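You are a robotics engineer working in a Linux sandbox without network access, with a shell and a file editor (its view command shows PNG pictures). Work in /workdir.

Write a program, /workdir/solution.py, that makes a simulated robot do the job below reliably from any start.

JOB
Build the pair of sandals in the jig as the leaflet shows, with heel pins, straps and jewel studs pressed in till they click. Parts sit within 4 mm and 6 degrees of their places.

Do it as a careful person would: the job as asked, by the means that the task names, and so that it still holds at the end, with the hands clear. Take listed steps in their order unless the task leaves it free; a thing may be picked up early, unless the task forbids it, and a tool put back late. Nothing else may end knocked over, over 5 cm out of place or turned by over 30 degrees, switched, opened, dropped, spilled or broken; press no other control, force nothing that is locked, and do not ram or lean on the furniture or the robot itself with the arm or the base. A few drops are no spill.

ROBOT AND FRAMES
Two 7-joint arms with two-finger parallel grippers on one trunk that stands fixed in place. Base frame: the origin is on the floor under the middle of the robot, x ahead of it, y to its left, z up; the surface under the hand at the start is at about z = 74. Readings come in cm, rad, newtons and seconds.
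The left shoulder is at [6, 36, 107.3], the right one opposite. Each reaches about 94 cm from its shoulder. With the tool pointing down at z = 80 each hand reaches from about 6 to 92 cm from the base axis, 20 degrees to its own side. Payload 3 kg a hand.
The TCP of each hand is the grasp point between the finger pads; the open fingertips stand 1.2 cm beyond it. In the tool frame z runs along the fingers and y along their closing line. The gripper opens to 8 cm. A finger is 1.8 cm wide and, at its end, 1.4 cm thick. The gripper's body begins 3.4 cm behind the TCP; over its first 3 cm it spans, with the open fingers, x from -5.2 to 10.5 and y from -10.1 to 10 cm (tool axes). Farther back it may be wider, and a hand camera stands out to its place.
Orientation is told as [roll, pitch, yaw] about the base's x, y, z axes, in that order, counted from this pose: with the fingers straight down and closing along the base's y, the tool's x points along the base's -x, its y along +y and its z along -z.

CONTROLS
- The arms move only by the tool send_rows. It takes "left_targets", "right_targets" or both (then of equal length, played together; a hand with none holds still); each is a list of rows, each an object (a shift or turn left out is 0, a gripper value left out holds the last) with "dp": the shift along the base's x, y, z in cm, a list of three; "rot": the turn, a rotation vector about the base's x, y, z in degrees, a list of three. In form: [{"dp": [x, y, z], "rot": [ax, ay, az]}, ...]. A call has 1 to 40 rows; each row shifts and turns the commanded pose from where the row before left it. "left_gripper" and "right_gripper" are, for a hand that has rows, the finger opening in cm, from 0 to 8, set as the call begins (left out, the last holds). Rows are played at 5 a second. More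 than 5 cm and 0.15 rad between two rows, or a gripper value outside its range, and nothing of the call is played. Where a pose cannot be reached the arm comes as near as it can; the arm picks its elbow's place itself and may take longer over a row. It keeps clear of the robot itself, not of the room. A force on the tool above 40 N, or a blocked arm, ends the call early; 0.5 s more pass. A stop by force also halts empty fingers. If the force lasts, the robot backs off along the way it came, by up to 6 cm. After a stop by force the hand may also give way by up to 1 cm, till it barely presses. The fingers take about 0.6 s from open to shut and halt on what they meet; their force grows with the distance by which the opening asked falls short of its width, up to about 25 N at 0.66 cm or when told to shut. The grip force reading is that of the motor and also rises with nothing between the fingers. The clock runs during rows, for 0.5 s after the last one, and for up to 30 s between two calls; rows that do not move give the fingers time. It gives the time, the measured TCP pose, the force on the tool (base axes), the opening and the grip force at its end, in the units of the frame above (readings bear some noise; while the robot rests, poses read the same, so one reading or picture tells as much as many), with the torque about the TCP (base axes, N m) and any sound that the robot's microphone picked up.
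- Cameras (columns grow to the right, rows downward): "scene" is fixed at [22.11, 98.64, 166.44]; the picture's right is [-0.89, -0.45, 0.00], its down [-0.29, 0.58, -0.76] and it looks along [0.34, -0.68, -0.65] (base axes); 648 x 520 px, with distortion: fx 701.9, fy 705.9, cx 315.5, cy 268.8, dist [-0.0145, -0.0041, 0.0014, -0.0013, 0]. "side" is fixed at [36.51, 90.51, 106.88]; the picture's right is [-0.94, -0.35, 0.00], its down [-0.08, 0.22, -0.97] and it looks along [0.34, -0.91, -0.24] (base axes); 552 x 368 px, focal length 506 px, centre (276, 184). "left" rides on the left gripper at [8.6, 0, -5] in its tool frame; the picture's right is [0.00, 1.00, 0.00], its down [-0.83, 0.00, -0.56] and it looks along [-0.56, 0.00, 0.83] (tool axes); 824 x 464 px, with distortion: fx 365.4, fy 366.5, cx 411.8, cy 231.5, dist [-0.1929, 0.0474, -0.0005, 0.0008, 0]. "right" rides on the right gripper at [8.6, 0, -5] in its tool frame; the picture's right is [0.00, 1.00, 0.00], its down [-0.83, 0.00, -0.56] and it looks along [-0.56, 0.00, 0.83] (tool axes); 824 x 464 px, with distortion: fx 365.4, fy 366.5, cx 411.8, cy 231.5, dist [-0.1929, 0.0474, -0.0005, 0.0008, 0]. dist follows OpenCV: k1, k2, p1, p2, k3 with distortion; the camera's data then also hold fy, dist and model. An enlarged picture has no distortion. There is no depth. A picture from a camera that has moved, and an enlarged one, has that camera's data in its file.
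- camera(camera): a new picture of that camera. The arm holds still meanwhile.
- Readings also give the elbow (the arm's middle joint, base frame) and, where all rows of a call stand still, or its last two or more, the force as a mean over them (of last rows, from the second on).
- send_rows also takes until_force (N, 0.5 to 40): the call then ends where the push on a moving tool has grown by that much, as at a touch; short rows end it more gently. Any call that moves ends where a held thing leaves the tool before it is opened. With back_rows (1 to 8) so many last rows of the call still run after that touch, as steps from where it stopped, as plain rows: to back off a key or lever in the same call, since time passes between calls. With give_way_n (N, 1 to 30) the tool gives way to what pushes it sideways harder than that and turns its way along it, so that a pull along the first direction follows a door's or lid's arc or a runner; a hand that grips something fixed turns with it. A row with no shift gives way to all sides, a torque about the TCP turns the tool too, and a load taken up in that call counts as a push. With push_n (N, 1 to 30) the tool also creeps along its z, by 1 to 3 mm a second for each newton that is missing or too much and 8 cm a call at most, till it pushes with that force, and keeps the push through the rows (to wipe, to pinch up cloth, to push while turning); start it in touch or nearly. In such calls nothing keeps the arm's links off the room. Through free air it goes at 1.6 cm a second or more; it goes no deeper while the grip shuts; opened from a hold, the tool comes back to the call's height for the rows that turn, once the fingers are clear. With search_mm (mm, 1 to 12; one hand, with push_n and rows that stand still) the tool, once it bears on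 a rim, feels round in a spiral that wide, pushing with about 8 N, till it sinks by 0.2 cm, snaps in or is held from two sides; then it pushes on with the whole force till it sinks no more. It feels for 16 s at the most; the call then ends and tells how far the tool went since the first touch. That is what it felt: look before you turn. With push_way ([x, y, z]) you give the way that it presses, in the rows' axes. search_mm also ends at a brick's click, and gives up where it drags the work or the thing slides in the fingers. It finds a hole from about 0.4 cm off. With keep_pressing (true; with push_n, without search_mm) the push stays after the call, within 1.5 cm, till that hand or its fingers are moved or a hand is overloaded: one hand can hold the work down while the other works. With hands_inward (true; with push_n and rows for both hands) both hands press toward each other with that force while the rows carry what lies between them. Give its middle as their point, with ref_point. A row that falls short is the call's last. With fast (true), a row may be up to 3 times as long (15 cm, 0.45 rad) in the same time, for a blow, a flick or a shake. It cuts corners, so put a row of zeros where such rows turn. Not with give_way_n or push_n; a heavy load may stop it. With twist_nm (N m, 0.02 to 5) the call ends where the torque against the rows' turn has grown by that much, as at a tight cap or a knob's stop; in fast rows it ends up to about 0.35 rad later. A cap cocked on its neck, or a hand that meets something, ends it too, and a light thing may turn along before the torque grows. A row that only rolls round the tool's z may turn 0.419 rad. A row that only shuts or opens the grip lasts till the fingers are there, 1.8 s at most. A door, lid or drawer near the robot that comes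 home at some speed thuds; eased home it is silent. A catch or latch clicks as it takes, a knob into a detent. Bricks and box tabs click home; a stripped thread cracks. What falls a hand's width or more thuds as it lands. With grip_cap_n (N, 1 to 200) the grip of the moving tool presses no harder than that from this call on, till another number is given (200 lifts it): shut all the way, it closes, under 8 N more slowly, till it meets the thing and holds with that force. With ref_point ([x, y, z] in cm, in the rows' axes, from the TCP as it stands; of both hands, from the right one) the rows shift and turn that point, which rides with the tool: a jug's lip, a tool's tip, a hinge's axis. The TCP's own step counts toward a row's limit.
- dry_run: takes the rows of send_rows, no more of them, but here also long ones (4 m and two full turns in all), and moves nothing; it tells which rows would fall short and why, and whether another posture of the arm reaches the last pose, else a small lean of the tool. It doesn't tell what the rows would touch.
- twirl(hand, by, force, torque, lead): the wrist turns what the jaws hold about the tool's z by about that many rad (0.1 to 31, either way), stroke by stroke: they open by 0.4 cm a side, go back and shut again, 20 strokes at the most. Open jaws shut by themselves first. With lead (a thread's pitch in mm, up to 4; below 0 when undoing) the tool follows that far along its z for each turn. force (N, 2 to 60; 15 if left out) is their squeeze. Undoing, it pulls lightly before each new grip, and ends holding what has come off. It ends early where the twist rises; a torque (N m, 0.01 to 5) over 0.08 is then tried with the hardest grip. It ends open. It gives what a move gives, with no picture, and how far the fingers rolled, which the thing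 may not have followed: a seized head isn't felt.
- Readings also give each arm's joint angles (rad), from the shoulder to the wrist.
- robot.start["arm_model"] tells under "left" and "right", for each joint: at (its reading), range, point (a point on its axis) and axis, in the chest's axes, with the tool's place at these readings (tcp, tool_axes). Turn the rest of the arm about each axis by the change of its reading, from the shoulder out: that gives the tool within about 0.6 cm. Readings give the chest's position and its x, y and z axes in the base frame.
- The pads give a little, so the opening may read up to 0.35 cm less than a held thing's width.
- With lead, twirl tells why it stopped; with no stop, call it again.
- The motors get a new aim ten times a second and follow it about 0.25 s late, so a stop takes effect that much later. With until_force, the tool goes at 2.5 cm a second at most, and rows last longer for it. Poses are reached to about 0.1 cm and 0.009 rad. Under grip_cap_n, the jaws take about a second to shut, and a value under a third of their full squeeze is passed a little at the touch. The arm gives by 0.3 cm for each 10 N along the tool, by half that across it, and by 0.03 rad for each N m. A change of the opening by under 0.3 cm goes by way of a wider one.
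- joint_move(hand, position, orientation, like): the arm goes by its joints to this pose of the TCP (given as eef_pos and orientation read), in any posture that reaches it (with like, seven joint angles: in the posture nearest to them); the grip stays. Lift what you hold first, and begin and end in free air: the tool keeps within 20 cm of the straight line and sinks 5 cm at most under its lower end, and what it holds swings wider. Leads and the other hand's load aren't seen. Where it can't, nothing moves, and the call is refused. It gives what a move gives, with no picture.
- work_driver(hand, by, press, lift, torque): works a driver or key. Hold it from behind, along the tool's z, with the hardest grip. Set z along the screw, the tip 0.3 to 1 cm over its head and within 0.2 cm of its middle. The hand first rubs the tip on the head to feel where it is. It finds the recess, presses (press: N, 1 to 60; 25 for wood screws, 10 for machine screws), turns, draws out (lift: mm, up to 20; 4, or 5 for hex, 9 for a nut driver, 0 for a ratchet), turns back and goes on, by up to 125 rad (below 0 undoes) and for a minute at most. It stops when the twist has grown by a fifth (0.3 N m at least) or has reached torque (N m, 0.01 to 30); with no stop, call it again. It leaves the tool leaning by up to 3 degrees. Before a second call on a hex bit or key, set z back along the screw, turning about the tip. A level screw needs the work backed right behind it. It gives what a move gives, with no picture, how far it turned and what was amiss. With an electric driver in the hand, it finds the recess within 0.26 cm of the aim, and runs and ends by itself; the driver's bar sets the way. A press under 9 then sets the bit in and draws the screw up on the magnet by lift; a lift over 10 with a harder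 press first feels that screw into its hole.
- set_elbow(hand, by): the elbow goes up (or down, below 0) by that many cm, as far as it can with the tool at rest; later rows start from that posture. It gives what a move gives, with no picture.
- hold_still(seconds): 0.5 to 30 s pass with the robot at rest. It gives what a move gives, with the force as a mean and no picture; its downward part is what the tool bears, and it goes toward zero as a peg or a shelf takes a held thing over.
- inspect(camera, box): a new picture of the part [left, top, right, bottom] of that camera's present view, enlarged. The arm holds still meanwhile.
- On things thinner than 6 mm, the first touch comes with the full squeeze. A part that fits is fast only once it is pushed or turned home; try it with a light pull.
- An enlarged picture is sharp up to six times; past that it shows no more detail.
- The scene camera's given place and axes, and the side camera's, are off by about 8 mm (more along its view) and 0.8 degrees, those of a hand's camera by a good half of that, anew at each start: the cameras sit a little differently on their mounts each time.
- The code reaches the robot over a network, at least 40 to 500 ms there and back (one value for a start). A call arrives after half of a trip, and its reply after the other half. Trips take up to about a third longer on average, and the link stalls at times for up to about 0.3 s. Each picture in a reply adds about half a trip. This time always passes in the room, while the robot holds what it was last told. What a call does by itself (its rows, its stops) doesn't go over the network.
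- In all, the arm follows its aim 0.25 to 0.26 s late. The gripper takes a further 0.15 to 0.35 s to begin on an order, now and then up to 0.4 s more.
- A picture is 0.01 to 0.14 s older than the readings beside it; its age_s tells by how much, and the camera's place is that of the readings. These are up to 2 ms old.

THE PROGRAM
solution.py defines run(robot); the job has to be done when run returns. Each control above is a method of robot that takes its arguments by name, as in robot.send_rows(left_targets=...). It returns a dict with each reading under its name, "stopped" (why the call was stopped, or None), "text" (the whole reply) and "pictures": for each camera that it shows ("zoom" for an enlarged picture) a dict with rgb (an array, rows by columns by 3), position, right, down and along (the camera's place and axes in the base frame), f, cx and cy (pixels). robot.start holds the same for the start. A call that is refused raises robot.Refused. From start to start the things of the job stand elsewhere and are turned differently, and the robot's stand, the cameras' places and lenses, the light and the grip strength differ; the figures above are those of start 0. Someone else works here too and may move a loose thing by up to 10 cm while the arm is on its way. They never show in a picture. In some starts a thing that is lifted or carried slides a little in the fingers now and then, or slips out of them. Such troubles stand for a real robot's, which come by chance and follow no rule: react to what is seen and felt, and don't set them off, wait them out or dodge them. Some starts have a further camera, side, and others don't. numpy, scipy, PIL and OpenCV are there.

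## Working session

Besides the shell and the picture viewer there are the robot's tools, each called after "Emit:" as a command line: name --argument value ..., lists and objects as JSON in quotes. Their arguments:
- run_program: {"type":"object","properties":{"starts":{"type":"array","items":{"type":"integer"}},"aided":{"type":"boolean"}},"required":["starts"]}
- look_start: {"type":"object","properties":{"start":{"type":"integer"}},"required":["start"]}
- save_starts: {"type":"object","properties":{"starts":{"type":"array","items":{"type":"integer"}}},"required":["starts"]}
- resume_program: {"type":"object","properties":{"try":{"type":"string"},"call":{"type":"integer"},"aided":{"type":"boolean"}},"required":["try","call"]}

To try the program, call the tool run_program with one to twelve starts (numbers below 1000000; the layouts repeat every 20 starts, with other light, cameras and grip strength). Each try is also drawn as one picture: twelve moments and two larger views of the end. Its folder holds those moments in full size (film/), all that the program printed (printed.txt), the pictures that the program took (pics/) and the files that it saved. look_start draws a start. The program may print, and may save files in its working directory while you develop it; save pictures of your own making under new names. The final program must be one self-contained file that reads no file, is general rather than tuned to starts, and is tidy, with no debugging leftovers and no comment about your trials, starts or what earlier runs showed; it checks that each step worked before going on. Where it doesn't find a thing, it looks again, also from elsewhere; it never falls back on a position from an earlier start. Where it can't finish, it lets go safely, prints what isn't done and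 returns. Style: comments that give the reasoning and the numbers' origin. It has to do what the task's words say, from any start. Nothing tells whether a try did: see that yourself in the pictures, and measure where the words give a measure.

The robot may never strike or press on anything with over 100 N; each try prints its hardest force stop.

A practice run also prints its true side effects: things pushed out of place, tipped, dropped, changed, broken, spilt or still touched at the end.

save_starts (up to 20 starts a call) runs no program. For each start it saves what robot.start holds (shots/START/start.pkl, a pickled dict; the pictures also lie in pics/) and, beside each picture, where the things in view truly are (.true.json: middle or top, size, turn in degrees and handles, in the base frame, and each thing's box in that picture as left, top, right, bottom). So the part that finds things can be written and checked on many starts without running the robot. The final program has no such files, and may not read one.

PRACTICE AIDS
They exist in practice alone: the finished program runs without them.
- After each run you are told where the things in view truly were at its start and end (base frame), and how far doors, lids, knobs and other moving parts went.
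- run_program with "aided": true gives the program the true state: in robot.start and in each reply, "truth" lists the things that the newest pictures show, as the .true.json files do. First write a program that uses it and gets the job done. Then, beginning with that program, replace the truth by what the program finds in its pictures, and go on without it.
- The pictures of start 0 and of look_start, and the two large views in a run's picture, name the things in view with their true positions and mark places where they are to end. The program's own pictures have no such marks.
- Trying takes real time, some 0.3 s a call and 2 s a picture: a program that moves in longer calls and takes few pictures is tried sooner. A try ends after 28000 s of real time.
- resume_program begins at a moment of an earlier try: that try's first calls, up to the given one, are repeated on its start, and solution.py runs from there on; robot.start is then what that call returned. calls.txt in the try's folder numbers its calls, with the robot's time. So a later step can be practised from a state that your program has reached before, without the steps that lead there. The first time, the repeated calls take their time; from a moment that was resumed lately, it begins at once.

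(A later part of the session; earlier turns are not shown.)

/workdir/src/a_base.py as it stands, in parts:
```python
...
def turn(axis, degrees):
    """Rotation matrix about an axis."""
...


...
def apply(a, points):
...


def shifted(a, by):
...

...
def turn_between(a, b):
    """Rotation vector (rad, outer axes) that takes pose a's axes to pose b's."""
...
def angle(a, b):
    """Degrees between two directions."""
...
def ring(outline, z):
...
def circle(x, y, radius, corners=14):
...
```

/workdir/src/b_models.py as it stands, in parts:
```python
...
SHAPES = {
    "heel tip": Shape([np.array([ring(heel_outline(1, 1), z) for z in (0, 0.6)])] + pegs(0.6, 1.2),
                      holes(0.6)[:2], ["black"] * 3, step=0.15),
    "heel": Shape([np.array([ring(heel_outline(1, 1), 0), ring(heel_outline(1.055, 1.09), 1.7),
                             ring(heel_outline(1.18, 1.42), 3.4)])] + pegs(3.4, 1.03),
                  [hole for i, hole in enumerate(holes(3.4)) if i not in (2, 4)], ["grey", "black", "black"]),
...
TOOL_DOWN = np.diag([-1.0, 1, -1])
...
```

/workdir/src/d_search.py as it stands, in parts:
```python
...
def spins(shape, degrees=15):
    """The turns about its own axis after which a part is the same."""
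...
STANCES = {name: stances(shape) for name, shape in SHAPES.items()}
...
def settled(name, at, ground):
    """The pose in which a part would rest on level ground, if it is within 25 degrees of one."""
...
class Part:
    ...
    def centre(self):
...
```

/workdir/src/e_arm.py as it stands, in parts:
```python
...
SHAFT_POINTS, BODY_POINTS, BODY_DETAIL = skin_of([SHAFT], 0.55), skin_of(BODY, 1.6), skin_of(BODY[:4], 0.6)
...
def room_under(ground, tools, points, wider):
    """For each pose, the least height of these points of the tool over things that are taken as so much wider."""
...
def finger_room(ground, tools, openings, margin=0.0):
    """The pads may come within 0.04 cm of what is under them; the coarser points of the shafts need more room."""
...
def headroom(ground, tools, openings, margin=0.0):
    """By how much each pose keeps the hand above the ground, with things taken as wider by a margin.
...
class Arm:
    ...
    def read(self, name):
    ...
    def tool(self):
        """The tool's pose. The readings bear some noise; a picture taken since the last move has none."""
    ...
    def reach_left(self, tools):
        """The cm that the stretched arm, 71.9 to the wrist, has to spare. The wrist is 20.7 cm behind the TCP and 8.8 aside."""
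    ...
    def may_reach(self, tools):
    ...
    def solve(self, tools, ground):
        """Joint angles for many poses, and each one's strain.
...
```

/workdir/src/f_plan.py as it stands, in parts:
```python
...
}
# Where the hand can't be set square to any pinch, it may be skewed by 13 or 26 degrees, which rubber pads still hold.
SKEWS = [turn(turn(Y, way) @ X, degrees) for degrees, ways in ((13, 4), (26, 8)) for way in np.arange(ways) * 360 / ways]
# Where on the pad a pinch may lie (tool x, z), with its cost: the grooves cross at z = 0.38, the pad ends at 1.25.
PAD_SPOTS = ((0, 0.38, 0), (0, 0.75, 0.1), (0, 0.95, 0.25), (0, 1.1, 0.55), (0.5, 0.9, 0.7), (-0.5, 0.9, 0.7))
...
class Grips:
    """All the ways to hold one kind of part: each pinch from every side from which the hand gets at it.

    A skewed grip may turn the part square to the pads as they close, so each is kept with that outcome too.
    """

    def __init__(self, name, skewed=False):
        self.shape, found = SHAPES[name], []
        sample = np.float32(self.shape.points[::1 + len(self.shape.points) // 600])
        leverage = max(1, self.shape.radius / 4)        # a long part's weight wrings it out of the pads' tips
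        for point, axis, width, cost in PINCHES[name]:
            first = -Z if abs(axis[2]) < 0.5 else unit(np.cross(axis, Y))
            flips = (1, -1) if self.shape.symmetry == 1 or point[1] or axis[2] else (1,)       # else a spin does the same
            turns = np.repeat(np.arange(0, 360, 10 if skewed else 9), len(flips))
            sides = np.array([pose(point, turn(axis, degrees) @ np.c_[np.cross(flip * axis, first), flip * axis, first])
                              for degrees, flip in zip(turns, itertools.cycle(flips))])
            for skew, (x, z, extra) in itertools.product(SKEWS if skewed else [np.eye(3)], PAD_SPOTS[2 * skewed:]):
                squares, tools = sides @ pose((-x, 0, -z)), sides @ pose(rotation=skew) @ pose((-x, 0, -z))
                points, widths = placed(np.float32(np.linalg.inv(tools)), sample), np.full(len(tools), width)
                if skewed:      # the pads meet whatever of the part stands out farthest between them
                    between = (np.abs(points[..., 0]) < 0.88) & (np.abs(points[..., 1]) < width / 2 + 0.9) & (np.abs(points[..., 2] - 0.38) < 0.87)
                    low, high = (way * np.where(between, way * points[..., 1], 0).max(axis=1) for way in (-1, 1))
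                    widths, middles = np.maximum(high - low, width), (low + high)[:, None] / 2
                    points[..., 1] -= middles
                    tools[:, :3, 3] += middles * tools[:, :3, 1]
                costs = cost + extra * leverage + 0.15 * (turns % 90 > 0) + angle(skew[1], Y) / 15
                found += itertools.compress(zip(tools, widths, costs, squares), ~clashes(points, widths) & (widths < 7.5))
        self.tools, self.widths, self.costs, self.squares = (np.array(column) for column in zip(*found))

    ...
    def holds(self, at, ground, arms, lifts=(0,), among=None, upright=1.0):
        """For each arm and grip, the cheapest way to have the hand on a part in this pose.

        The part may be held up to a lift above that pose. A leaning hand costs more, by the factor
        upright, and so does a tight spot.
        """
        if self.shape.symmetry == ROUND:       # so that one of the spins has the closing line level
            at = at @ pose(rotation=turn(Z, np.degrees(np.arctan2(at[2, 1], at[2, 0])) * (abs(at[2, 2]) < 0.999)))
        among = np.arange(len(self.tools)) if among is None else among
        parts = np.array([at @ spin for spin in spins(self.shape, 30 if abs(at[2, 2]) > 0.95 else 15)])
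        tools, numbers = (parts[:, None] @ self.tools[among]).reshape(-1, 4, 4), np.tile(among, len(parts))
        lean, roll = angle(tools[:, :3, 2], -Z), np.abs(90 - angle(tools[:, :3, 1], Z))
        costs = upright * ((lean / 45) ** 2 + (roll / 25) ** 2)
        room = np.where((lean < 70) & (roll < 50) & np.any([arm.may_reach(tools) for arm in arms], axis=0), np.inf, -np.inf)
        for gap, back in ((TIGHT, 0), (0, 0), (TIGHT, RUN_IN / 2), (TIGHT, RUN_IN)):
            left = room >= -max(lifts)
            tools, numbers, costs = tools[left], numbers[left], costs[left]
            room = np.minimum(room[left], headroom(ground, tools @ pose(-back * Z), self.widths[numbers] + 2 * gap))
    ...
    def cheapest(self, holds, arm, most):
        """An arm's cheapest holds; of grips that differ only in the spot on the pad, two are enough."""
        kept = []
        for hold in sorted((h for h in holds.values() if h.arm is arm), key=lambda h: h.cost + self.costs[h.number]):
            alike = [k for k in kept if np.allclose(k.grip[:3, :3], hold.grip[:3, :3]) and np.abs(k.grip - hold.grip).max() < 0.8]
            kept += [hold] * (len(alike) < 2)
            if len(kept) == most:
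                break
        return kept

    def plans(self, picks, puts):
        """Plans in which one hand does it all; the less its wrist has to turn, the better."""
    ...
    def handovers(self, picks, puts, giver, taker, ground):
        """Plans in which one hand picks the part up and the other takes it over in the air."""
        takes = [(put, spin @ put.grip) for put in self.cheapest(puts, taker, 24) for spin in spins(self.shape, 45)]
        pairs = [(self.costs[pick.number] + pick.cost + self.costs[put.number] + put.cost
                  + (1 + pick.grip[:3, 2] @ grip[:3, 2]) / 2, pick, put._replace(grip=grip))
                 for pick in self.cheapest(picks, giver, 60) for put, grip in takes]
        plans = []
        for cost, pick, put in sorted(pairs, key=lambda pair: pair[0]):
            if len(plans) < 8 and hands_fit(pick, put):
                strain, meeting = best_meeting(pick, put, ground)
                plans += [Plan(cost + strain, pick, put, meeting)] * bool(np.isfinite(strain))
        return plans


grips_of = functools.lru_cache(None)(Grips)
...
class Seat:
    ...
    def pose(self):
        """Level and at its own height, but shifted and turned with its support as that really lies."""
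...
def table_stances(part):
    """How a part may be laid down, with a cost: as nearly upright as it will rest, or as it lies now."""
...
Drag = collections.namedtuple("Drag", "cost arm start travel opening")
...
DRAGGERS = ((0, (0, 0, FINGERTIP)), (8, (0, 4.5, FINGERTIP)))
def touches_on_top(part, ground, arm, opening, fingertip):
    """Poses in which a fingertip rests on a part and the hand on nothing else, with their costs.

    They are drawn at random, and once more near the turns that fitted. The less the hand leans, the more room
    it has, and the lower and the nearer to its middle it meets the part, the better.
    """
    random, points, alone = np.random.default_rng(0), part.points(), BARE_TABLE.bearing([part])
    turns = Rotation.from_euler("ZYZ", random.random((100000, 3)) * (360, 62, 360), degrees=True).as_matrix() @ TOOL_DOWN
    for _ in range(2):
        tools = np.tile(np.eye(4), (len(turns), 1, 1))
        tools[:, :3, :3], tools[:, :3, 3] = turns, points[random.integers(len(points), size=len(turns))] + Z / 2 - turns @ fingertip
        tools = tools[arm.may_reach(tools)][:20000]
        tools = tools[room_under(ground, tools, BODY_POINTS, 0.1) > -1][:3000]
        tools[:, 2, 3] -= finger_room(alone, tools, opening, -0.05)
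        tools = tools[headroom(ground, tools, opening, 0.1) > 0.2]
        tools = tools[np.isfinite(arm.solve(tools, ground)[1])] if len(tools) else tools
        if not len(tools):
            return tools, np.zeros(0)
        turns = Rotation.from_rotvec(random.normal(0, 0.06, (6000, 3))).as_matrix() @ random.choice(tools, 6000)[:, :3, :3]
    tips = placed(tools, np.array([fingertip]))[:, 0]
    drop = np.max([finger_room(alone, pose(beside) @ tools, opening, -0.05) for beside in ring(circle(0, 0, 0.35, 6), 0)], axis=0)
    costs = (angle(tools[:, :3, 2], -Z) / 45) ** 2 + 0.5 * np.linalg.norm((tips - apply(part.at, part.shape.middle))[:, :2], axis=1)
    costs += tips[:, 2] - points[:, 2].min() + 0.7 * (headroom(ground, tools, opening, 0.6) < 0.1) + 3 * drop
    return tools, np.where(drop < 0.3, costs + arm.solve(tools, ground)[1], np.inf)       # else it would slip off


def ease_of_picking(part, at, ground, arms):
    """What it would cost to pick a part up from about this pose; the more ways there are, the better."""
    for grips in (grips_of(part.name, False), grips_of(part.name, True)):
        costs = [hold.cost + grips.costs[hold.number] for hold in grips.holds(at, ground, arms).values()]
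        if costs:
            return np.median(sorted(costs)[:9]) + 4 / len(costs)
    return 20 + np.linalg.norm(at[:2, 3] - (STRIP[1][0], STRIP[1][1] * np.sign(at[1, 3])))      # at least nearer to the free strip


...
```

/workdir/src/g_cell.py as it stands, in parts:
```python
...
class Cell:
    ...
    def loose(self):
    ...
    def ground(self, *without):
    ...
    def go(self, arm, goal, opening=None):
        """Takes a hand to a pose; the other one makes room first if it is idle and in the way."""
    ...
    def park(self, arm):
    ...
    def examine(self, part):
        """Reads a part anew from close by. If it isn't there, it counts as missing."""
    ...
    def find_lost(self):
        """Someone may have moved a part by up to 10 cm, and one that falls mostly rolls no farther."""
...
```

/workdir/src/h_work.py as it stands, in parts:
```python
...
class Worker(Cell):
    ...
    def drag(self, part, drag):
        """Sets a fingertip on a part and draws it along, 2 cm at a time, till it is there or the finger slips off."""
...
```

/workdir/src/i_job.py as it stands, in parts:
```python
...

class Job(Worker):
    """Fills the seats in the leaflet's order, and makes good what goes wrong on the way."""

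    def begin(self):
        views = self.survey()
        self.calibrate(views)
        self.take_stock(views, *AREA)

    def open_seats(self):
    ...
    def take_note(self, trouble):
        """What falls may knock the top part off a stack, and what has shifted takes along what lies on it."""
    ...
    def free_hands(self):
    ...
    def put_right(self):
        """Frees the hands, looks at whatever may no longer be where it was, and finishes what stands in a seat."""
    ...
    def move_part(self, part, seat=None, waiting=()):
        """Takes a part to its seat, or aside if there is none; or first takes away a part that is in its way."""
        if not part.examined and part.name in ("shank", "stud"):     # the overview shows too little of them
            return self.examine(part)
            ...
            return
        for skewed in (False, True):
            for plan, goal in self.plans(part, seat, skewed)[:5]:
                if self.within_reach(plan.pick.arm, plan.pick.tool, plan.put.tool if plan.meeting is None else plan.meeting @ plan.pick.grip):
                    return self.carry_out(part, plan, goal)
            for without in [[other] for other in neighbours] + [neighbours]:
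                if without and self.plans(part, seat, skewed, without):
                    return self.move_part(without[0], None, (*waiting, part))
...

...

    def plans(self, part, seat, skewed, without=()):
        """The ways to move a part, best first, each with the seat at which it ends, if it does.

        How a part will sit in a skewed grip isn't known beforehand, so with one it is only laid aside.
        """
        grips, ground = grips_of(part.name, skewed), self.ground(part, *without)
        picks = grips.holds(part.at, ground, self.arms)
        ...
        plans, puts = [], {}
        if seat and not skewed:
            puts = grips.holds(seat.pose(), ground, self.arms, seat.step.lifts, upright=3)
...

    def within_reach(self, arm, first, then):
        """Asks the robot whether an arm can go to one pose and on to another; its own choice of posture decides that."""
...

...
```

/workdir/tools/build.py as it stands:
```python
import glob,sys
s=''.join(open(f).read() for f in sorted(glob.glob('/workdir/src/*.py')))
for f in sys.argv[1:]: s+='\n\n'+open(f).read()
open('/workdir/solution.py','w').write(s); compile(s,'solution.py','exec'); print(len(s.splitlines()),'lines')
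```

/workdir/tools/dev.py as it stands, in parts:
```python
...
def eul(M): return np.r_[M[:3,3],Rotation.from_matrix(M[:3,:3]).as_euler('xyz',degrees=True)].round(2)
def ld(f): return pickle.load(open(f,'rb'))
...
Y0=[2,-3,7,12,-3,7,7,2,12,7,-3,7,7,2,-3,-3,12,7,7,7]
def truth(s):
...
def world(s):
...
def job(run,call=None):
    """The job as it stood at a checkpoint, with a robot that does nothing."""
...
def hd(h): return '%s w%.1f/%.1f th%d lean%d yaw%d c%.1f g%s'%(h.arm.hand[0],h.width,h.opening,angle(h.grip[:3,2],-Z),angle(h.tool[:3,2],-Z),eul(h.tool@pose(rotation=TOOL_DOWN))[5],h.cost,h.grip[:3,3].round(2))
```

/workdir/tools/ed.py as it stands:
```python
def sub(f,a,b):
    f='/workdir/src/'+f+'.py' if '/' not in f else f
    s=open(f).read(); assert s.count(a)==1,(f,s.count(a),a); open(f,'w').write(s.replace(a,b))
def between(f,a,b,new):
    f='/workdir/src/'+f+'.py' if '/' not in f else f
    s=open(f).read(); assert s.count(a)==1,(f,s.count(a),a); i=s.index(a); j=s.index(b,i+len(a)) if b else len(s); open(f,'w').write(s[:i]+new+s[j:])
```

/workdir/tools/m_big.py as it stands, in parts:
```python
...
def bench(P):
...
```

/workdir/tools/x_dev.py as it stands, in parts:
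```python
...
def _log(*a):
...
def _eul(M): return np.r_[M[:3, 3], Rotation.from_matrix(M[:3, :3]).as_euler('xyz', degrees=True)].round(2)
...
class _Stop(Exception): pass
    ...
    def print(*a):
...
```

```bash
cd /workdir/tools; export OMP_NUM_THREADS=1 PYTHONPATH=$PYTHONPATH:/workdir/tools; cat > /tmp/e7.py <<'EOF'
from ed import *
sub('f_plan','''    drop = np.max([finger_room(alone, pose(beside) @ tools, opening, -0.05) for beside in ring(circle(0, 0, 0.35, 6), 0)], axis=0)
''','''    uneven = np.abs([finger_room(alone, pose(beside) @ tools, opening, -0.05) for beside in ring(circle(0, 0, 0.4, 8), 0)]).max(axis=0)
''')
sub('f_plan','''< 0.1) + 3 * drop
    return tools, np.where(drop < 0.3, costs + arm.solve(tools, ground)[1], np.inf)       # else it would slip off
''','''< 0.1)
    return tools, np.where(uneven < 0.2, costs + arm.solve(tools, ground)[1], np.inf)       # not on a rim or a peg
''')
sub('f_plan','''# Where the hand can't be set square to any pinch, it may be skewed by 13 or 26 degrees, which rubber pads still hold.
SKEWS = [turn(turn(Y, way) @ X, degrees) for degrees, ways in ((13, 4), (26, 8)) for way in np.arange(ways) * 360 / ways]
''','')
sub('f_plan','''    A skewed grip may turn the part square to the pads as they close, so each is kept with that outcome too.
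    """

    def __init__(self, name, skewed=False):
        self.shape, found = SHAPES[name], []
''','''    Where the hand can't be set square to any pinch, it may be skewed by up to 28 degrees, which rubber pads still
    hold; each number above 0 draws other skews. A skewed grip may turn the part square to the pads as they close,
    so each is kept with that outcome too.
    """

    def __init__(self, name, draw=0):
        self.shape, found, skewed = SHAPES[name], [], draw > 0
        ways = 137.5 * np.arange(12 * draw, 12 * draw + 12)       # the golden angle spreads them evenly
        skews = [turn(turn(Y, way) @ X, 28 * (n / 12) ** 0.5) for n, way in enumerate(ways, 1)] if skewed else [np.eye(3)]
''')
sub('f_plan','''np.arange(0, 360, 10 if skewed else 9), len(flips))''','''np.arange(0, 360, 9) + 3.4 * draw % 9, len(flips))''')
sub('f_plan','itertools.product(SKEWS if skewed else [np.eye(3)], PAD_SPOTS','itertools.product(skews, PAD_SPOTS')
sub('f_plan','(grips_of(part.name, False), grips_of(part.name, True))','(grips_of(part.name, draw) for draw in (0, 1))')
EOF
python /tmp/e7.py; cat > /tmp/t3.py <<'EOF'
from dev import *
j=job('017_start43',149)
part=max([p for p in j.loose() if p.name=='heel tip'],key=lambda p:p.centre()[0])
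g=j.ground(part); print(j.bench.clutter[-1][0])
rs=np.random.default_rng(1); at0=part.at.copy()
for d in range(5):
    t=time.time(); G=grips_of('heel tip',d); print(d,len(G.tools),time.time()-t)
for k in range(8):
    at=shifted(at0,[rs.normal()*.08,rs.normal()*.08,-at0[2,3]+rs.uniform(0,.09)])@pose(rotation=turn(Z,rs.normal()*3)); t=time.time()
    H=[grips_of('heel tip',sk).holds(at,g,j.arms) for sk in range(5)]
    print(eul(at),[len(h) for h in H],'%.0fs'%(time.time()-t),[hd(h)+' sk%d'%angle(h.grip[:3,1],h.square[:3,1]) for h in sorted([h for x in H for h in x.values()],key=lambda h:h.cost)[:2]])
EOF
python /tmp/t3.py;  python t_shove.py "[(3,'heel tip',(38.6,24.4)),(18,'heel tip',(41.3,28.1)),(5,'heel tip',(41.7,29.7))]"
```

```text
[[ 31.65 -21.42   0.02]
 [ 52.15 -21.38   0.02]
 [ 52.07  21.42   0.02]
 [ 31.57  21.38   0.02]]
0 4972 1.9969005584716797
1 38895 10.336351156234741
2 38746 8.658283233642578
3 38788 8.555516481399536
4 38961 9.460376977920532
[ 38.61  24.47   0.01   0.    -0.04 -91.35] [0, 1, 0, 1, 3] 2s ['l w0.6/1.6 th40 lean40 yaw147 c4.9 g[-1.77 -0.46  2.17] sk8', 'l w0.6/1.6 th23 lean24 yaw-58 c5.2 g[-1.49 -0.31  2.36] sk16']
[ 38.65  24.44   0.07  -0.    -0.04 -85.7 ] [0, 2, 0, 2, 5] 1s ['l w0.6/1.6 th23 lean24 yaw-53 c4.0 g[-1.49 -0.31  2.36] sk16', 'l w0.6/1.6 th40 lean40 yaw153 c4.3 g[-1.77 -0.46  2.17] sk8']
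[ 38.61  24.42   0.07  -0.    -0.04 -85.8 ] [0, 2, 0, 2, 5] 1s ['l w0.6/1.6 th23 lean24 yaw-53 c4.0 g[-1.49 -0.31  2.36] sk16', 'l w0.6/1.6 th40 lean40 yaw153 c4.3 g[-1.77 -0.46  2.17] sk8']
[ 38.52  24.39   0.03  -0.    -0.04 -85.64] [0, 1, 0, 2, 5] 2s ['l w0.6/1.6 th23 lean24 yaw-53 c3.8 g[-1.49 -0.31  2.36] sk16', 'l w0.6/1.6 th40 lean40 yaw153 c4.2 g[-1.77 -0.46  2.17] sk8']
[ 38.59  24.38   0.02  -0.    -0.04 -88.21] [0, 3, 0, 2, 4] 2s ['l w0.6/1.6 th23 lean24 yaw-55 c4.3 g[-1.49 -0.31  2.36] sk16', 'l w0.6/1.6 th40 lean40 yaw150 c4.5 g[-1.77 -0.46  2.17] sk8']
[ 38.58  24.38   0.04  -0.    -0.04 -84.42] [0, 1, 0, 2, 5] 2s ['l w0.6/1.6 th23 lean24 yaw-51 c3.7 g[-1.49 -0.31  2.36] sk16', 'l w0.6/1.6 th40 lean40 yaw154 c4.2 g[-1.77 -0.46  2.17] sk8']
[ 38.37  24.25   0.05  -0.    -0.04 -88.71] [0, 3, 0, 2, 4] 1s ['l w0.6/1.6 th23 lean24 yaw-56 c4.0 g[-1.49 -0.31  2.36] sk16', 'l w0.6/1.6 th40 lean40 yaw150 c4.1 g[-1.77 -0.46  2.17] sk8']
[ 38.6   24.42   0.01   0.    -0.04 -90.78] [0, 2, 0, 2, 3] 1s ['l w0.6/1.6 th40 lean40 yaw148 c4.8 g[-1.77 -0.46  2.17] sk8', 'l w0.6/1.6 th23 lean24 yaw-58 c5.0 g[-1.49 -0.31  2.36] sk16']
L 3 heel tip [ 38.71  24.42   0.     0.    -0.   -94.91] 22 26s
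   7.2 left [-5.   8.7  0. ] 8 at [34.5 23.9  3.2] z [ 0.17 -0.43 -0.89] y [ 0.92  0.4  -0.02]
   7.6 left [-5.   8.7  0. ] 0 at [38.4 26.2  2.9] z [ 0.4  -0.26 -0.88] y [0.85 0.47 0.24]
   7.7 left [-4.6  3.9  0. ] 8 at [34.3 23.4  3.3] z [ 0.16 -0.45 -0.88] y [ 0.9   0.43 -0.05]
   8.3 left [-4.6  3.9  0. ] 0 at [38.4 26.2  2.9] z [ 0.4  -0.26 -0.88] y [0.85 0.47 0.24]
   8.7 left [-3.   5.2  0. ] 8 at [34.3 23.4  3.3] z [ 0.16 -0.45 -0.88] y [ 0.9   0.43 -0.05]
L 18 heel tip [41.28 28.08  0.    0.    0.   34.43] 30 17s
   6.0 left [-5.6  2.1  0. ] 8 at [38.6 33.7  2.1] z [ 0.58  0.12 -0.8 ] y [ 0.18 -0.98 -0.02]
   6.1 left [-5.   8.7  0. ] 8 at [38.6 33.7  2.1] z [ 0.58  0.12 -0.8 ] y [ 0.18 -0.98 -0.02]
   6.6 left [-6.  0.  0.] 8 at [38.6 33.7  2.1] z [ 0.58  0.12 -0.8 ] y [ 0.18 -0.98 -0.02]
   6.8 left [-4.6  3.9  0. ] 8 at [38.6 33.7  2.1] z [ 0.58  0.12 -0.8 ] y [ 0.18 -0.98 -0.02]
   7.2 left [-3.   5.2  0. ] 8 at [38.6 33.7  2.1] z [ 0.58  0.12 -0.8 ] y [ 0.18 -0.98 -0.02]
L 5 heel tip [41.74 29.69  0.    0.    0.   51.64] 36 14s
   6.1 left [-7.7  6.4  0. ] 8 at [39.  34.6  2.4] z [ 0.48  0.18 -0.86] y [ 0.22 -0.97 -0.08]
   6.2 left [-6.  0.  0.] 8 at [38.3 35.   2.3] z [ 0.49  0.25 -0.83] y [ 0.38 -0.92 -0.05]
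   6.3 left [-4.6  3.9  0. ] 8 at [38.8 34.7  2. ] z [ 0.52  0.12 -0.84] y [ 0.22 -0.97 -0.  ]
   6.3 left [-5.6  2.1  0. ] 8 at [38.8 34.7  2. ] z [ 0.52  0.12 -0.84] y [ 0.22 -0.97 -0.  ]
   6.8 left [-5.6 -2.1  0. ] 8 at [38.3 35.   2.3] z [ 0.49  0.25 -0.83] y [ 0.38 -0.92 -0.05]
```

```bash
cd /workdir/tools; export OMP_NUM_THREADS=1 PYTHONPATH=$PYTHONPATH:/workdir/tools; cat t_plan.py; cat t_reach.py; nproc; free -g; ls ../view/world*
```

```text
from dev import *
class R: start=ld('/workdir/shots/0/start.pkl')
def desc(h):
    g=h.grip; return '%s w%.1f/%.1f th%d lean%d c%.1f'%(h.arm.hand[0],h.width,h.opening,angle(g[:3,2],-Z),angle(h.tool[:3,2],-Z),h.cost)
def dp(pl): return '%.1f %s -> %s'%(pl.cost,desc(pl.pick),desc(pl.put)) if pl else 'NONE'
best=lambda ps:min(ps,key=lambda p:p.cost,default=None)
for s in map(int,sys.argv[1:]):
    print('---',s)
    B=Bench(); B.put_up(leaflet(-21.4,21.4)); B.parts=[Part(*p) for p in ld('/workdir/view/found%d.pkl'%s)]
    for p in B.parts:
        l=settled(p.name,p.at,B.bare)
        if l is not None and angle(l[2,:3],p.at[2,:3])<(20 if p.name=='stud' else 5): p.at=l
    L=Link(R); arms=[Arm(L,h,pose((52.6,Y0[s%20],74))) for h in HANDS]; seats=[]
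    for st in STEPS:
        for side in HANDS: seats.append(Seat(st,side,seats))
    onjig=lambda q:not q.fitted and ((np.abs(q.points()[:,1])<11)&(q.points()[:,0]<22)&(q.points()[:,0]>-4)).any()
    for seat in seats:
        c=[p for p in B.parts if p.name==seat.name and not p.fitted]
        if not c: p=Part(seat.name,seat.pose()); B.parts.append(p); print(seat,'missing')
        else:
            p=max(c,key=lambda p:p.centre()[1]*SIDE[seat.side]); t=time.time(); G=grips_of(p.name)
            g=B.bare.bearing([q for q in B.others(p) if (not onjig(q) if not onjig(p) else not q.fitted)])
            picks=G.holds(p.at,g,arms); g2=B.bare.bearing([q for q in B.others(p) if not onjig(q)])
            puts=G.holds(seat.pose(),g2,arms,seat.step.lifts,upright=3); pl=best(G.plans(picks,puts)); t1=time.time()-t
            line='%-13s %s t%d n%d/%d %.1fs '%(p.name,p.centre().round()[:2].astype(int),angle(p.at[:3,2],Z),len(picks),len(puts),t1)+dp(pl)+(' lift %.2f'%((pl.put.tool@inverse(pl.put.grip))[2,3]-seat.pose()[2,3]) if pl else '')
            if not pl or pl.cost>4 or onjig(p):
                t=time.time(); tp={}
                for a in arms:
                    am=np.array([h.number for h in G.cheapest(picks,a,50)],int)
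                    if len(am): tp.update(table_holds(p,g2,a,am))
                line+='\n      table '+dp(best(G.plans(picks,tp)))+' %.1fs'%(time.time()-t)
            if not pl or pl.cost>4:
                t=time.time(); line+='\n      hand '+dp(best(G.handovers(picks,puts,*arms,g2)+G.handovers(picks,puts,*arms[::-1],g2)))+' %.1fs'%(time.time()-t)
            if not pl or pl.cost>2.5 or s==0: print(line,flush=True)
        p.at=seat.pose(); p.fitted=True; seat.part=p
from dev import *
class R: start=ld('/workdir/shots/0/start.pkl')
def desc(h): return '%s w%.1f/%.1f th%d lean%d c%.1f room%.1f'%(h.arm.hand[0],h.width,h.opening,angle(h.grip[:3,2],-Z),angle(h.tool[:3,2],-Z),h.cost,h.arm.wrist_room(h.joints[None],G0)[0])
for s in map(int,sys.argv[1:]):
    B=world(s); L=Link(R); arms=[Arm(L,h,pose((52.6,Y0[s%20],74))) for h in HANDS]; G0=B.bare
    for p in B.parts:
        l=settled(p.name,p.at,B.bare)
        if l is not None and angle(l[2,:3],p.at[2,:3])<(20 if p.name=='stud' else 5) and abs(l[2,3]-p.at[2,3])<.3: p.at=l
    for p in B.parts:
        t=time.time(); G=grips_of(p.name); picks=G.holds(p.at,B.bare,arms); sk=not picks
        if sk: G=grips_of(p.name,True); picks=G.holds(p.at,B.bare,arms)
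        t=time.time()-t
        b=min(picks.values(),key=lambda h:h.cost+G.costs[h.number],default=None)
        if sk or b.cost>2.5 or len(picks)<4:
            c=p.centre(); d=min(np.linalg.norm(c+[52.6,Y0[s],74]-[6,y,107.3]) for y in (36,-36))
            print('L%d'%s,p.name,c.round(1),'yaw',int(eul(p.at)[5]),'tilt',int(angle(p.at[:3,2],Z)),'dist %.1f'%d,"SKEW"*sk,len(picks),b and desc(b)+" g%.1f roll%d"%(G.costs[b.number],abs(90-angle(b.tool[:3,1],Z))),'%.1fs'%t,flush=True)
1
               total        used        free      shared  buff/cache   available
Mem:               3           0           3           0           0           3
Swap:              0           0           0
../view/world0.pkl
../view/world1.pkl
../view/world10.pkl
../view/world11.pkl
../view/world12.pkl
../view/world13.pkl
../view/world14.pkl
../view/world15.pkl
../view/world16.pkl
../view/world17.pkl
../view/world18.pkl
../view/world19.pkl
../view/world2.pkl
../view/world3.pkl
../view/world4.pkl
../view/world5.pkl
../view/world6.pkl
../view/world7.pkl
../view/world8.pkl
../view/world9.pkl
```

```bash
cd /workdir/tools; export OMP_NUM_THREADS=1 PYTHONPATH=$PYTHONPATH:/workdir/tools; cat > /tmp/e8.py <<'EOF'
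from ed import *
sub('i_job','''        for skewed in (False, True):
            for plan, goal in self.plans(part, seat, skewed)[:5]:
''','''        for draws in ([0], [1, 2, 3, 4]):
            for _, plan, goal in distinct([option for draw in draws for option in self.options(part, seat, draw)])[:5]:
''')
sub('i_job','''                if without and self.plans(part, seat, skewed, without):''','''                if without and self.options(part, seat, draws[0], without):''')
sub('i_job','''    def plans(self, part, seat, skewed, without=()):
        """The ways to move a part, best first, each with the seat at which it ends, if it does.
''','''    def options(self, part, seat, draw, without=()):
        """The ways to move a part: each one's cost, its plan, and the seat at which it ends, if it does.
''')
sub('i_job','grips_of(part.name, skewed), self.ground','grips_of(part.name, draw), self.ground')
sub('i_job','if seat and not skewed:','if seat and not draw:')
between('i_job','''        kept = []
        for _, plan, goal in sorted(plans''','''    def within_reach''','''        return plans

''')
sub('i_job','''class Job(Worker):''','''def distinct(options):
    """The cheapest of these options whose picks differ by more than 0.2 rad."""
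    kept = []
    for option in sorted(options, key=lambda option: option[0]):
        pick, picks = option[1].pick, [plan.pick for _, plan, _ in kept]
        if len(kept) < 5 and all(pick.arm is not p.arm or np.linalg.norm(turn_between(pick.tool, p.tool)) > 0.2 for p in picks):
            kept.append(option)
    return kept


class Job(Worker):''')
sub('i_job','for option in self.options(part, seat, draw)])[:5]:','for option in self.options(part, seat, draw)]):')
EOF
python /tmp/e8.py; cat > t_opt.py <<'EOF'
from dev import *
import dev
class R: start=ld('/workdir/shots/0/start.pkl'); Refused=KeyError
dev.find_bench=lambda *a:(pose(),1)
for s in map(int,sys.argv[1:]):
    j=Job(R); j.bench=B=world(s)
    for a in j.arms: a.base=pose((52.6,Y0[s%20],74))
    for p in B.parts:
        l=settled(p.name,p.at,B.bare)
        if l is not None and angle(l[2,:3],p.at[2,:3])<(20 if p.name=='stud' else 5) and abs(l[2,3]-p.at[2,3])<.3: p.at=l
    for p in B.parts:
        G=grips_of(p.name); g=j.ground(p); picks=G.holds(p.at,g,j.arms); b=min([h.cost+G.costs[h.number] for h in picks.values()],default=99)
        if b>4.5 or len(picks)<3:
            t=time.time()
            print('L%d'%s,p.name,p.centre().round(1),'yaw',int(eul(p.at)[5]),'tilt',int(angle(p.at[:3,2],Z)),len(picks),'%.1f'%b, 'bare:',len(G.holds(p.at,B.bare,j.arms)))
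            for draws in ([0],[1,2,3,4]):
                for c,pl,goal in distinct([o for d in draws for o in j.options(p,None,d)])[:2]:
                    print('      ',draws[0],'%.1f'%c,hd(pl.pick),'sk%d'%angle(pl.pick.grip[:3,1],pl.pick.square[:3,1]),'reach %.1f'%pl.pick.arm.reach_left(pl.pick.tool[None])[0],flush=True)
            print('      %.0fs'%(time.time()-t))
EOF
timeout 570 python t_opt.py 3 5 18 17 8 10
```

```text
L3 pin [ 38.1 -29.2   0.9] yaw -59 tilt 71 1 4.8 bare: 1
       0 11.9 r w0.5/1.5 th108 lean36 yaw-164 c2.9 g[ 1.05  0.   -3.54] sk0 reach 3.1
       1 13.3 r w0.5/1.5 th96 lean25 yaw-156 c4.1 g[ 1.09  0.01 -3.33] sk8 reach 1.2
       1 17.7 r w1.1/2.1 th104 lean33 yaw123 c6.5 g[ 2.11 -0.   -0.08] sk26 reach 0.5
      19s
L3 heel tip [38.7 24.7  1.1] yaw -94 tilt 11 0 99.0 bare: 0
       1 15.1 l w0.6/1.6 th47 lean42 yaw154 c6.7 g[-1.66 -0.66  2.1 ] sk8 reach 0.7
      51s
L3 stud [-0.6 39.2  0.4] yaw -178 tilt 36 0 99.0 bare: 0
      26s
L5 heel tip [41.6 29.4  0.9] yaw 51 tilt 0 0 99.0 bare: 0
       1 13.5 l w3.3/4.3 th47 lean47 yaw151 c7.0 g[0.1  0.83 1.99] sk8 reach 0.4
      7s
L18 heel tip [41.  27.9  0.9] yaw 34 tilt 0 0 99.0 bare: 0
       1 13.1 l w3.6/4.6 th42 lean42 yaw139 c6.5 g[-0.76  0.53  2.04] sk18 reach 0.8
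      7s
L18 heel tip [ 39.1 -28.    0.9] yaw 127 tilt 0 2 4.4 bare: 2
       0 9.3 r w3.0/4.0 th45 lean45 yaw-142 c3.5 g[0.   0.28 2.24] sk0 reach 1.8
       1 9.1 r w3.3/4.3 th47 lean47 yaw-131 c2.8 g[0.1  0.83 1.99] sk8 reach 2.0
       1 12.3 r w3.6/4.6 th52 lean52 yaw-155 c4.2 g[-0.41  0.45  2.15] sk8 reach 2.1
      7s
L17 low strap [42.2 27.5  1.9] yaw 120 tilt 0 0 99.0 bare: 0
       1 10.9 l w1.1/2.1 th48 lean48 yaw138 c2.6 g[1.18 2.82 1.55] sk18 reach 2.0
       1 12.1 l w1.3/2.3 th40 lean40 yaw149 c3.6 g[1.07 2.96 1.64] sk26 reach 2.0
      35s
L17 heel tip [ 39.2 -25.5   0.9] yaw 159 tilt 0 0 99.0 bare: 0
       1 12.8 r w3.6/4.6 th49 lean49 yaw-139 c5.4 g[-0.09  0.96  1.93] sk24 reach 1.0
      7s
L8 shank [ 3.6 40.7  0.1] yaw -178 tilt 17 0 99.0 bare: 0
      33s
L10 shank [ 5.8 40.4  0.1] yaw -13 tilt 17 1 5.1 bare: 1
       0 11.6 l w1.5/1.9 th63 lean45 yaw-13 c3.2 g[ 5.88  0.   -0.53] sk0 reach 8.3
      6s
L10 stud [39.3 29.8  0.8] yaw 1 tilt 0 0 99.0 bare: 0
      2s
```

```bash
cd /workdir/tools; export OMP_NUM_THREADS=1 PYTHONPATH=$PYTHONPATH:/workdir/tools; timeout 570 python t_opt.py 0 1 2 4 6 7 9 11 12 13 14 15 16 19; python -c "
from dev import *
for s in range(20):
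    for t in truth(s):
        if t[1][0]>35: print(s,t[0],t[1].round(1),t[2:])
"
```

```text
L0 pin [ 37.1 -32.7   0.9] yaw 50 tilt 71 59 4.5 bare: 121
       0 10.4 r w0.4/1.4 th90 lean23 yaw106 c2.9 g[1.87 0.67 0.21] sk0 reach 1.0
       0 11.7 r w0.4/1.4 th90 lean32 yaw102 c3.4 g[1.9  0.75 0.21] sk0 reach 1.2
       1 10.9 r w0.6/1.6 th94 lean27 yaw112 c2.4 g[1.89 0.65 0.12] sk8 reach 1.9
       1 11.3 r w0.8/1.8 th90 lean19 yaw3 c1.0 g[-1.08 -0.21 -3.21] sk19 reach 2.8
      40s
L0 low strap [37.5 28.7  1.9] yaw 27 tilt 0 22 5.6 bare: 338
       0 9.2 l w1.8/2.8 th26 lean26 yaw-62 c3.7 g[ 0.   -1.83  3.64] sk0 reach 0.5
       0 9.2 l w1.8/2.8 th26 lean26 yaw117 c4.1 g[ 0.   -1.83  3.64] sk0 reach 0.5
       1 7.7 l w2.2/3.2 th24 lean24 yaw-49 c2.0 g[-0.11  0.37  3.62] sk14 reach 1.6
       1 7.8 l w1.9/2.9 th20 lean20 yaw-60 c1.7 g[-0.23  0.21  3.65] sk16 reach 2.3
      53s
L2 low strap [ 35.2 -26.9   1.9] yaw 25 tilt 0 0 99.0 bare: 0
       1 5.9 r w6.3/7.3 th22 lean22 yaw33 c1.1 g[-0.42 -0.06  1.94] sk8 reach 2.8
       1 6.3 r w6.3/7.3 th16 lean16 yaw17 c2.1 g[-0.74  0.05  1.64] sk8 reach 2.2
      31s
L4 shank [ -5.8 -17.9   0.1] yaw 84 tilt 17 0 99.0 bare: 0
       1 6.3 r w1.5/2.5 th20 lean12 yaw78 c1.2 g[2.06 0.21 0.97] sk14 reach 39.6
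       1 6.4 r w1.6/2.6 th11 lean17 yaw81 c1.5 g[1.86 0.18 1.01] sk11 reach 40.3
      47s
L6 heel tip [38.6 32.9  0.9] yaw -160 tilt 0 4 4.9 bare: 26
       0 10.4 l w0.6/1.6 th17 lean17 yaw174 c3.4 g[1.02 0.08 2.36] sk0 reach 1.1
       1 10.0 l w0.6/1.6 th23 lean23 yaw-153 c2.2 g[ 1.09 -0.14  2.36] sk8 reach 2.4
       1 10.1 l w0.6/1.6 th16 lean16 yaw26 c3.0 g[ 1.46 -0.08  2.26] sk8 reach 1.3
      55s
L7 tall strap [ 41.3 -30.6   2.8] yaw 154 tilt 0 0 99.0 bare: 0
       1 8.5 r w2.5/3.5 th33 lean33 yaw46 c2.2 g[0.37 2.95 4.19] sk21 reach 1.2
       1 8.7 r w2.4/3.4 th39 lean39 yaw-116 c2.6 g[-0.23 -3.09  4.14] sk14 reach 1.3
      55s
L9 stud [37.2 26.2  0.8] yaw 25 tilt 0 0 99.0 bare: 0
       1 9.5 l w2.0/3.0 th16 lean16 yaw-42 c4.3 g[-0.32  0.    1.35] sk8 reach 0.5
      14s
L11 pin [ 41.1 -30.1   0.9] yaw -125 tilt 71 0 99.0 bare: 0
       1 11.4 r w0.7/1.7 th77 lean54 yaw-144 c4.1 g[2.25 0.21 0.48] sk16 reach 1.7
       1 12.0 r w0.7/1.7 th69 lean45 yaw-126 c4.3 g[2.21 0.34 0.51] sk21 reach 0.8
      23s
L11 low strap [40.6 28.   1.9] yaw 85 tilt 0 0 99.0 bare: 0
       1 10.2 l w1.9/2.9 th47 lean47 yaw173 c3.3 g[-0.24 -3.47  1.94] sk14 reach 5.0
       1 10.4 l w2.2/3.2 th48 lean48 yaw158 c2.4 g[-0.49 -2.78  2.75] sk26 reach 3.8
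      22s
L11 stud [ 13.8 -44.4   0.7] yaw -66 tilt 34 0 99.0 bare: 0
      18s
L13 tall strap [38.6 27.4  2.8] yaw 166 tilt 0 0 99.0 bare: 0
       1 8.3 l w7.3/8.0 th45 lean45 yaw142 c2.0 g[ 0.65 -0.18  2.17] sk19 reach 4.0
       1 8.4 l w7.0/8.0 th48 lean48 yaw160 c2.4 g[ 0.33 -0.1   2.47] sk8 reach 4.1
      26s
L13 low strap [ 38.2 -27.9   1.9] yaw 122 tilt 0 2 6.6 bare: 281
       0 11.7 r w1.8/2.8 th45 lean45 yaw-147 c4.5 g[0.   1.95 3.12] sk0 reach 2.0
       1 8.0 r w1.8/2.8 th15 lean15 yaw-152 c2.1 g[0.15 2.5  3.19] sk8 reach 2.0
       1 8.0 r w2.0/3.0 th16 lean16 yaw-165 c1.3 g[-0.24 -2.92  2.86] sk18 reach 2.4
0 low strap [37.5 28.7  1.9] (28.0, 0)
0 pin [ 37.3 -32.7   0.9] (37.0, 71)
0 tall strap [ 41.2 -34.3   2.8] (97.0, 0)
1 tall strap [37.1 32.7  2.8] (-7.0, 0)
3 heel tip [38.6 24.7  0.9] (-87.0, 0)
3 pin [ 38.2 -29.1   0.9] (97.0, 71)
5 heel tip [41.6 29.5  0.9] (52.0, 0)
5 heel [ 36.1 -35.    2.2] (43.0, 0)
6 heel tip [38.6 32.9  0.9] (-161.0, 0)
7 tall strap [39.  33.1  2.8] (134.0, 0)
7 tall strap [ 41.3 -30.5   2.8] (-25.0, 0)
8 heel [35.6 25.6  2.2] (120.0, 0)
8 tall strap [38.4 33.7  2.8] (111.0, 0)
9 heel [38.4 33.   2.2] (78.0, 0)
9 stud [37.3 26.3  0.8] (20.0, 0)
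10 stud [39.3 29.8  0.8] (-122.0, 0)
11 low strap [40.6 28.   1.9] (86.0, 0)
11 pin [ 41.  -30.1   0.9] (17.0, 71)
12 heel [38.  26.2  2.2] (80.0, 0)
12 heel [ 36.6 -37.3   2.2] (26.0, 0)
13 heel [35.5 41.9  2.2] (-87.0, 0)
13 tall strap [38.6 27.5  2.8] (167.0, 0)
13 tall strap [38.6 27.4  2.8] (167.0, 0)
15 tall strap [35.8 31.   2.8] (-21.0, 0)
16 stud [35.6 29.7  0.8] (-100.0, 0)
16 tall strap [ 40.6 -28.6   2.8] (60.0, 0)
17 heel tip [ 39.2 -25.5   0.9] (160.0, 0)
17 low strap [42.2 27.5  1.9] (-60.0, 0)
18 heel tip [41.  28.   0.9] (34.0, 0)
18 heel tip [ 39.1 -28.    0.9] (128.0, 0)
19 pin [ 39.8 -32.8   0.9] (164.0, 71)
```

```bash
cd /workdir/tools; export OMP_NUM_THREADS=1 PYTHONPATH=$PYTHONPATH:/workdir/tools; cat > /tmp/t4.py <<'EOF'
from dev import *
import dev
class R: start=ld('/workdir/shots/0/start.pkl'); Refused=KeyError
dev.find_bench=lambda *a:(pose(),1)
s=10
j=Job(R); j.bench=B=world(s)
for a in j.arms: a.base=pose((52.6,Y0[s%20],74))
p=max([p for p in B.parts if p.name=='stud'],key=lambda p:p.centre()[0]); p.at=settled('stud',p.at,B.bare); print(eul(p.at))
arm=j.arms[0]; g=B.bare; rs=np.random.default_rng(0); n=300000
T=np.tile(np.eye(4),(n,1,1)); T[:,:3,:3]=Rotation.from_euler("ZYZ", rs.random((n, 3)) * (360, 62, 360), degrees=True).as_matrix() @ TOOL_DOWN
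spot=np.c_[rs.uniform(-.5,.5,n),np.zeros(n),rs.uniform(.4,1.1,n)]
T[:,:3,3]=apply(p.at,(0,0,.3))-np.einsum('nij,nj->ni',T[:,:3,:3],spot)
roll=np.abs(90-angle(T[:,:3,1],Z)); k=arm.may_reach(T)&(roll<30); T,spot=T[k],spot[k]; print('reach',len(T))
k=room_under(g,T,BODY_POINTS,.1)>.25; T,spot=T[k],spot[k]; print('body',len(T))
k=finger_room(g,T,2.6)>0; T,spot=T[k],spot[k]; print('finger',len(T))
k=headroom(g,T,2.6)>0; T,spot=T[k],spot[k]; print('head',len(T))
st=arm.solve(T,g)[1]; k=np.isfinite(st); T,spot,st=T[k],spot[k],st[k]; print('solve',len(T))
for i in np.argsort(st)[:12]: print('%.1f'%st[i],'lean %d'%angle(T[i,:3,2],-Z),'roll %d'%abs(90-angle(T[i,:3,1],Z)),eul(T[i]@pose(rotation=TOOL_DOWN))[5],spot[i].round(1),arm.reach_left(T[i][None]).round(1))
G=grips_of('stud',1); print(len(G.tools), len(grips_of('stud',0).tools))
print([len(grips_of('stud',d).holds(p.at,g,j.arms)) for d in range(5)])
EOF
python /tmp/t4.py
```

```text
[39.29 29.8   0.58 -0.    0.    1.35]
reach 24191
body 113
finger 39
head 31
solve 28
1.3 lean 45 roll 0 139.52 [0.2 0.  1.1] [2.3]
1.4 lean 51 roll 1 148.11 [-0.4  0.   1. ] [2.6]
1.5 lean 48 roll 2 135.4 [-0.2  0.   0.9] [2.1]
1.5 lean 50 roll 3 146.3 [-0.2  0.   1. ] [2.2]
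1.5 lean 47 roll 3 146.77 [-0.4  0.   1. ] [2.1]
1.5 lean 49 roll 0 135.45 [-0.1  0.   1. ] [1.7]
1.5 lean 43 roll 0 138.36 [0.2 0.  1.1] [1.8]
1.6 lean 45 roll 3 148.96 [0.1 0.  1. ] [2.3]
1.6 lean 47 roll 0 134.62 [-0.  0.  1.] [1.6]
1.7 lean 48 roll 0 139.09 [-0.4  0.   0.9] [1.8]
1.8 lean 44 roll 2 147.9 [-0.3  0.   1.1] [2.1]
1.9 lean 45 roll 5 150.57 [-0.4  0.   1.1] [1.9]
7209 721
[0, 6, 6, 5, 6]
```

```bash
cd /workdir/tools; export OMP_NUM_THREADS=1 PYTHONPATH=$PYTHONPATH:/workdir/tools; cat > /tmp/t4.py <<'EOF'
from dev import *
import dev
class R: start=ld('/workdir/shots/0/start.pkl'); Refused=KeyError
dev.find_bench=lambda *a:(pose(),1)
s=10
j=Job(R); j.bench=B=world(s)
for a in j.arms: a.base=pose((52.6,Y0[s%20],74))
p=max([p for p in B.parts if p.name=='stud'],key=lambda p:p.centre()[0]); p.at=settled('stud',p.at,B.bare); print(eul(p.at))
g=j.ground(p)
print([(q.name,q.centre().round(1)) for q in B.parts if np.linalg.norm(q.centre()-p.centre())<18])
print([len(grips_of('stud',d).holds(p.at,g,j.arms)) for d in range(5)])
print([(c,angle(s[2],Z)) for c,s in table_stances(p)],[angle(s[2],Z) for s in STANCES['stud']])
EOF
python /tmp/t4.py
```

```text
[39.29 29.8   0.58 -0.    0.    1.35]
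[('tall strap', array([27.2, 34.3,  3. ])), ('pin', array([34. , 34.4,  2.6])), ('stud', array([39.3, 29.8,  0.8]))]
[0, 0, 0, 0, 0]
[(0, np.float64(0.0))] [np.float64(0.0), np.float64(180.0), np.float64(137.99108927991892), np.float64(34.77934265970061), np.float64(88.91185443364701)]
```

```bash
cd /workdir/tools; export OMP_NUM_THREADS=1 PYTHONPATH=$PYTHONPATH:/workdir/tools; python - <<'EOF'
from ed import *
sub('f_plan','spins(self.shape, 30 if abs(at[2, 2]) > 0.95 else 15)])','spins(self.shape)])')
EOF
cd ..; cat > tools/code1.py <<'EOF'
a=j.arms[1]
j.park(j.arms[0])
g=pose((24.3,-5,14),turn(Y,0)@turn(Z,180)@turn(Y,10)@TOOL_DOWN)
j.go(a,g)
q=a.read('joint angles'); _log(q,a.reach_left(a.tool()[None]))
q[3]=0.15; q[1]+=0.3
j.link.readings=robot.joint_move(hand='right',position=a.read('eef_pos').tolist(),orientation=a.read('orientation').tolist(),like=q.tolist())
_log('flipped',a.read('joint angles'),a.reach_left(a.tool()[None]),_eul(a.tool()))
j.free_hands()
_log('  after',a.read('joint angles'),a.reach_left(a.tool()[None]),_eul(a.tool()))
j.park(a)
_log('  parked',a.read('joint angles'))
part=max([p for p in j.loose() if p.name=='heel tip'],key=lambda p:p.centre()[0])
try: j.move_part(part)
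except j.mishaps as e: _log('trouble',e); j.take_note(e)
j.put_right()
part=min([p for p in j.loose() if p.name=='heel tip'],key=lambda p:p.centre()[0])
for k in range(2):
    _log('tip',_eul(part.at))
    ground=j.ground(part); arm=j.arms[0] if part.centre()[1]>0 else j.arms[1]
    T,c=touches_on_top(part,ground,arm,*DRAGGERS[1-k]); c=c+10*(angle(T[:,:3,2],-Z)<28)
    _log(len(T),c.min())
    j.drag(part,Drag(0,arm,T[c.argmin()],np.array([0,5.,0])*(-1)**k,DRAGGERS[1-k][0])); part.dragged+=1
    j.examine(part); j.find_lost()
    part=min([p for p in j.loose() if p.name=='heel tip'],key=lambda p:p.centre()[0])
EOF
python tools/build.py tools/x_dev.py
```

```text
2779 lines
```

Emit:
resume_program --try "017_start43" --call 149 --aided true

```text
start 43: the program ran to its end; ended at 612 s after 43 calls; force stops 1, the hardest at 40 N; side effects: none; picture: runs/021_start43/film.png
truly, at the start (base frame, cm): heel tip middle [79.5, 16.0, 75.3], turned 0.0 degrees; pegged heel middle [78.8, 24.3, 76.6], turned 6.0 degrees; left slotted sole middle [61.1, 28.5, 77.3], turned 0.0 degrees; bent shank middle [72.5, 37.5, 75.8], turned 77.0 degrees; left footbed middle [53.9, 12.5, 76.6], turned -44.0 degrees; heel tip middle [91.2, 36.7, 74.9], turned -87.0 degrees; pegged heel middle [74.9, -31.6, 76.2], turned -51.0 degrees; right slotted sole middle [61.1, -4.5, 77.3], turned 0.0 degrees; bent shank middle [55.8, -30.0, 74.1], turned 29.0 degrees; right footbed middle [61.1, -15.6, 77.2], turned 0.0 degrees; padded heel pin middle [71.9, 6.8, 75.4], turned 101.0 degrees; tall silver strap middle [66.5, 45.0, 77.2], turned -56.0 degrees; low glitter strap middle [72.8, 53.2, 75.9], turned -103.0 degrees; jewel stud middle [52.0, 51.2, 74.8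], turned 23.0 degrees; padded heel pin middle [90.8, -17.1, 74.9], turned 97.0 degrees; tall silver strap middle [72.9, 14.7, 77.2], turned -140.0 degrees
truly, at the end (base frame, cm): heel tip middle [79.5, 16.0, 75.3], turned 0.0 degrees; pegged heel middle [78.8, 24.3, 76.6], turned 6.0 degrees; left slotted sole middle [61.1, 28.5, 77.3], turned 0.0 degrees; bent shank middle [72.5, 37.5, 75.8], turned 77.0 degrees; left footbed middle [39.6, 50.0, 75.7], turned -91.0 degrees; heel tip middle [43.7, 15.8, 74.9], turned 33.0 degrees; pegged heel middle [74.9, -31.6, 76.2], turned -51.0 degrees; right slotted sole middle [61.1, -4.5, 77.3], turned 0.0 degrees; bent shank middle [55.8, -30.0, 74.1], turned 29.0 degrees; right footbed middle [61.1, -15.6, 77.2], turned 0.0 degrees; padded heel pin middle [43.9, -4.9, 74.9], turned -158.0 degrees; tall silver strap middle [66.5, 45.0, 77.2], turned -56.0 degrees; low glitter strap middle [72.8, 53.2, 75.9], turned -103.0 degrees; jewel stud middle [52.0, 51.2, 74.8], turned 23.0 degrees; padded heel pin middle [90.8, -17.1, 74.9], turned 97.0 degrees; tall silver strap middle [43.5, 29.0, 76.8], turned 0.0 degrees
```

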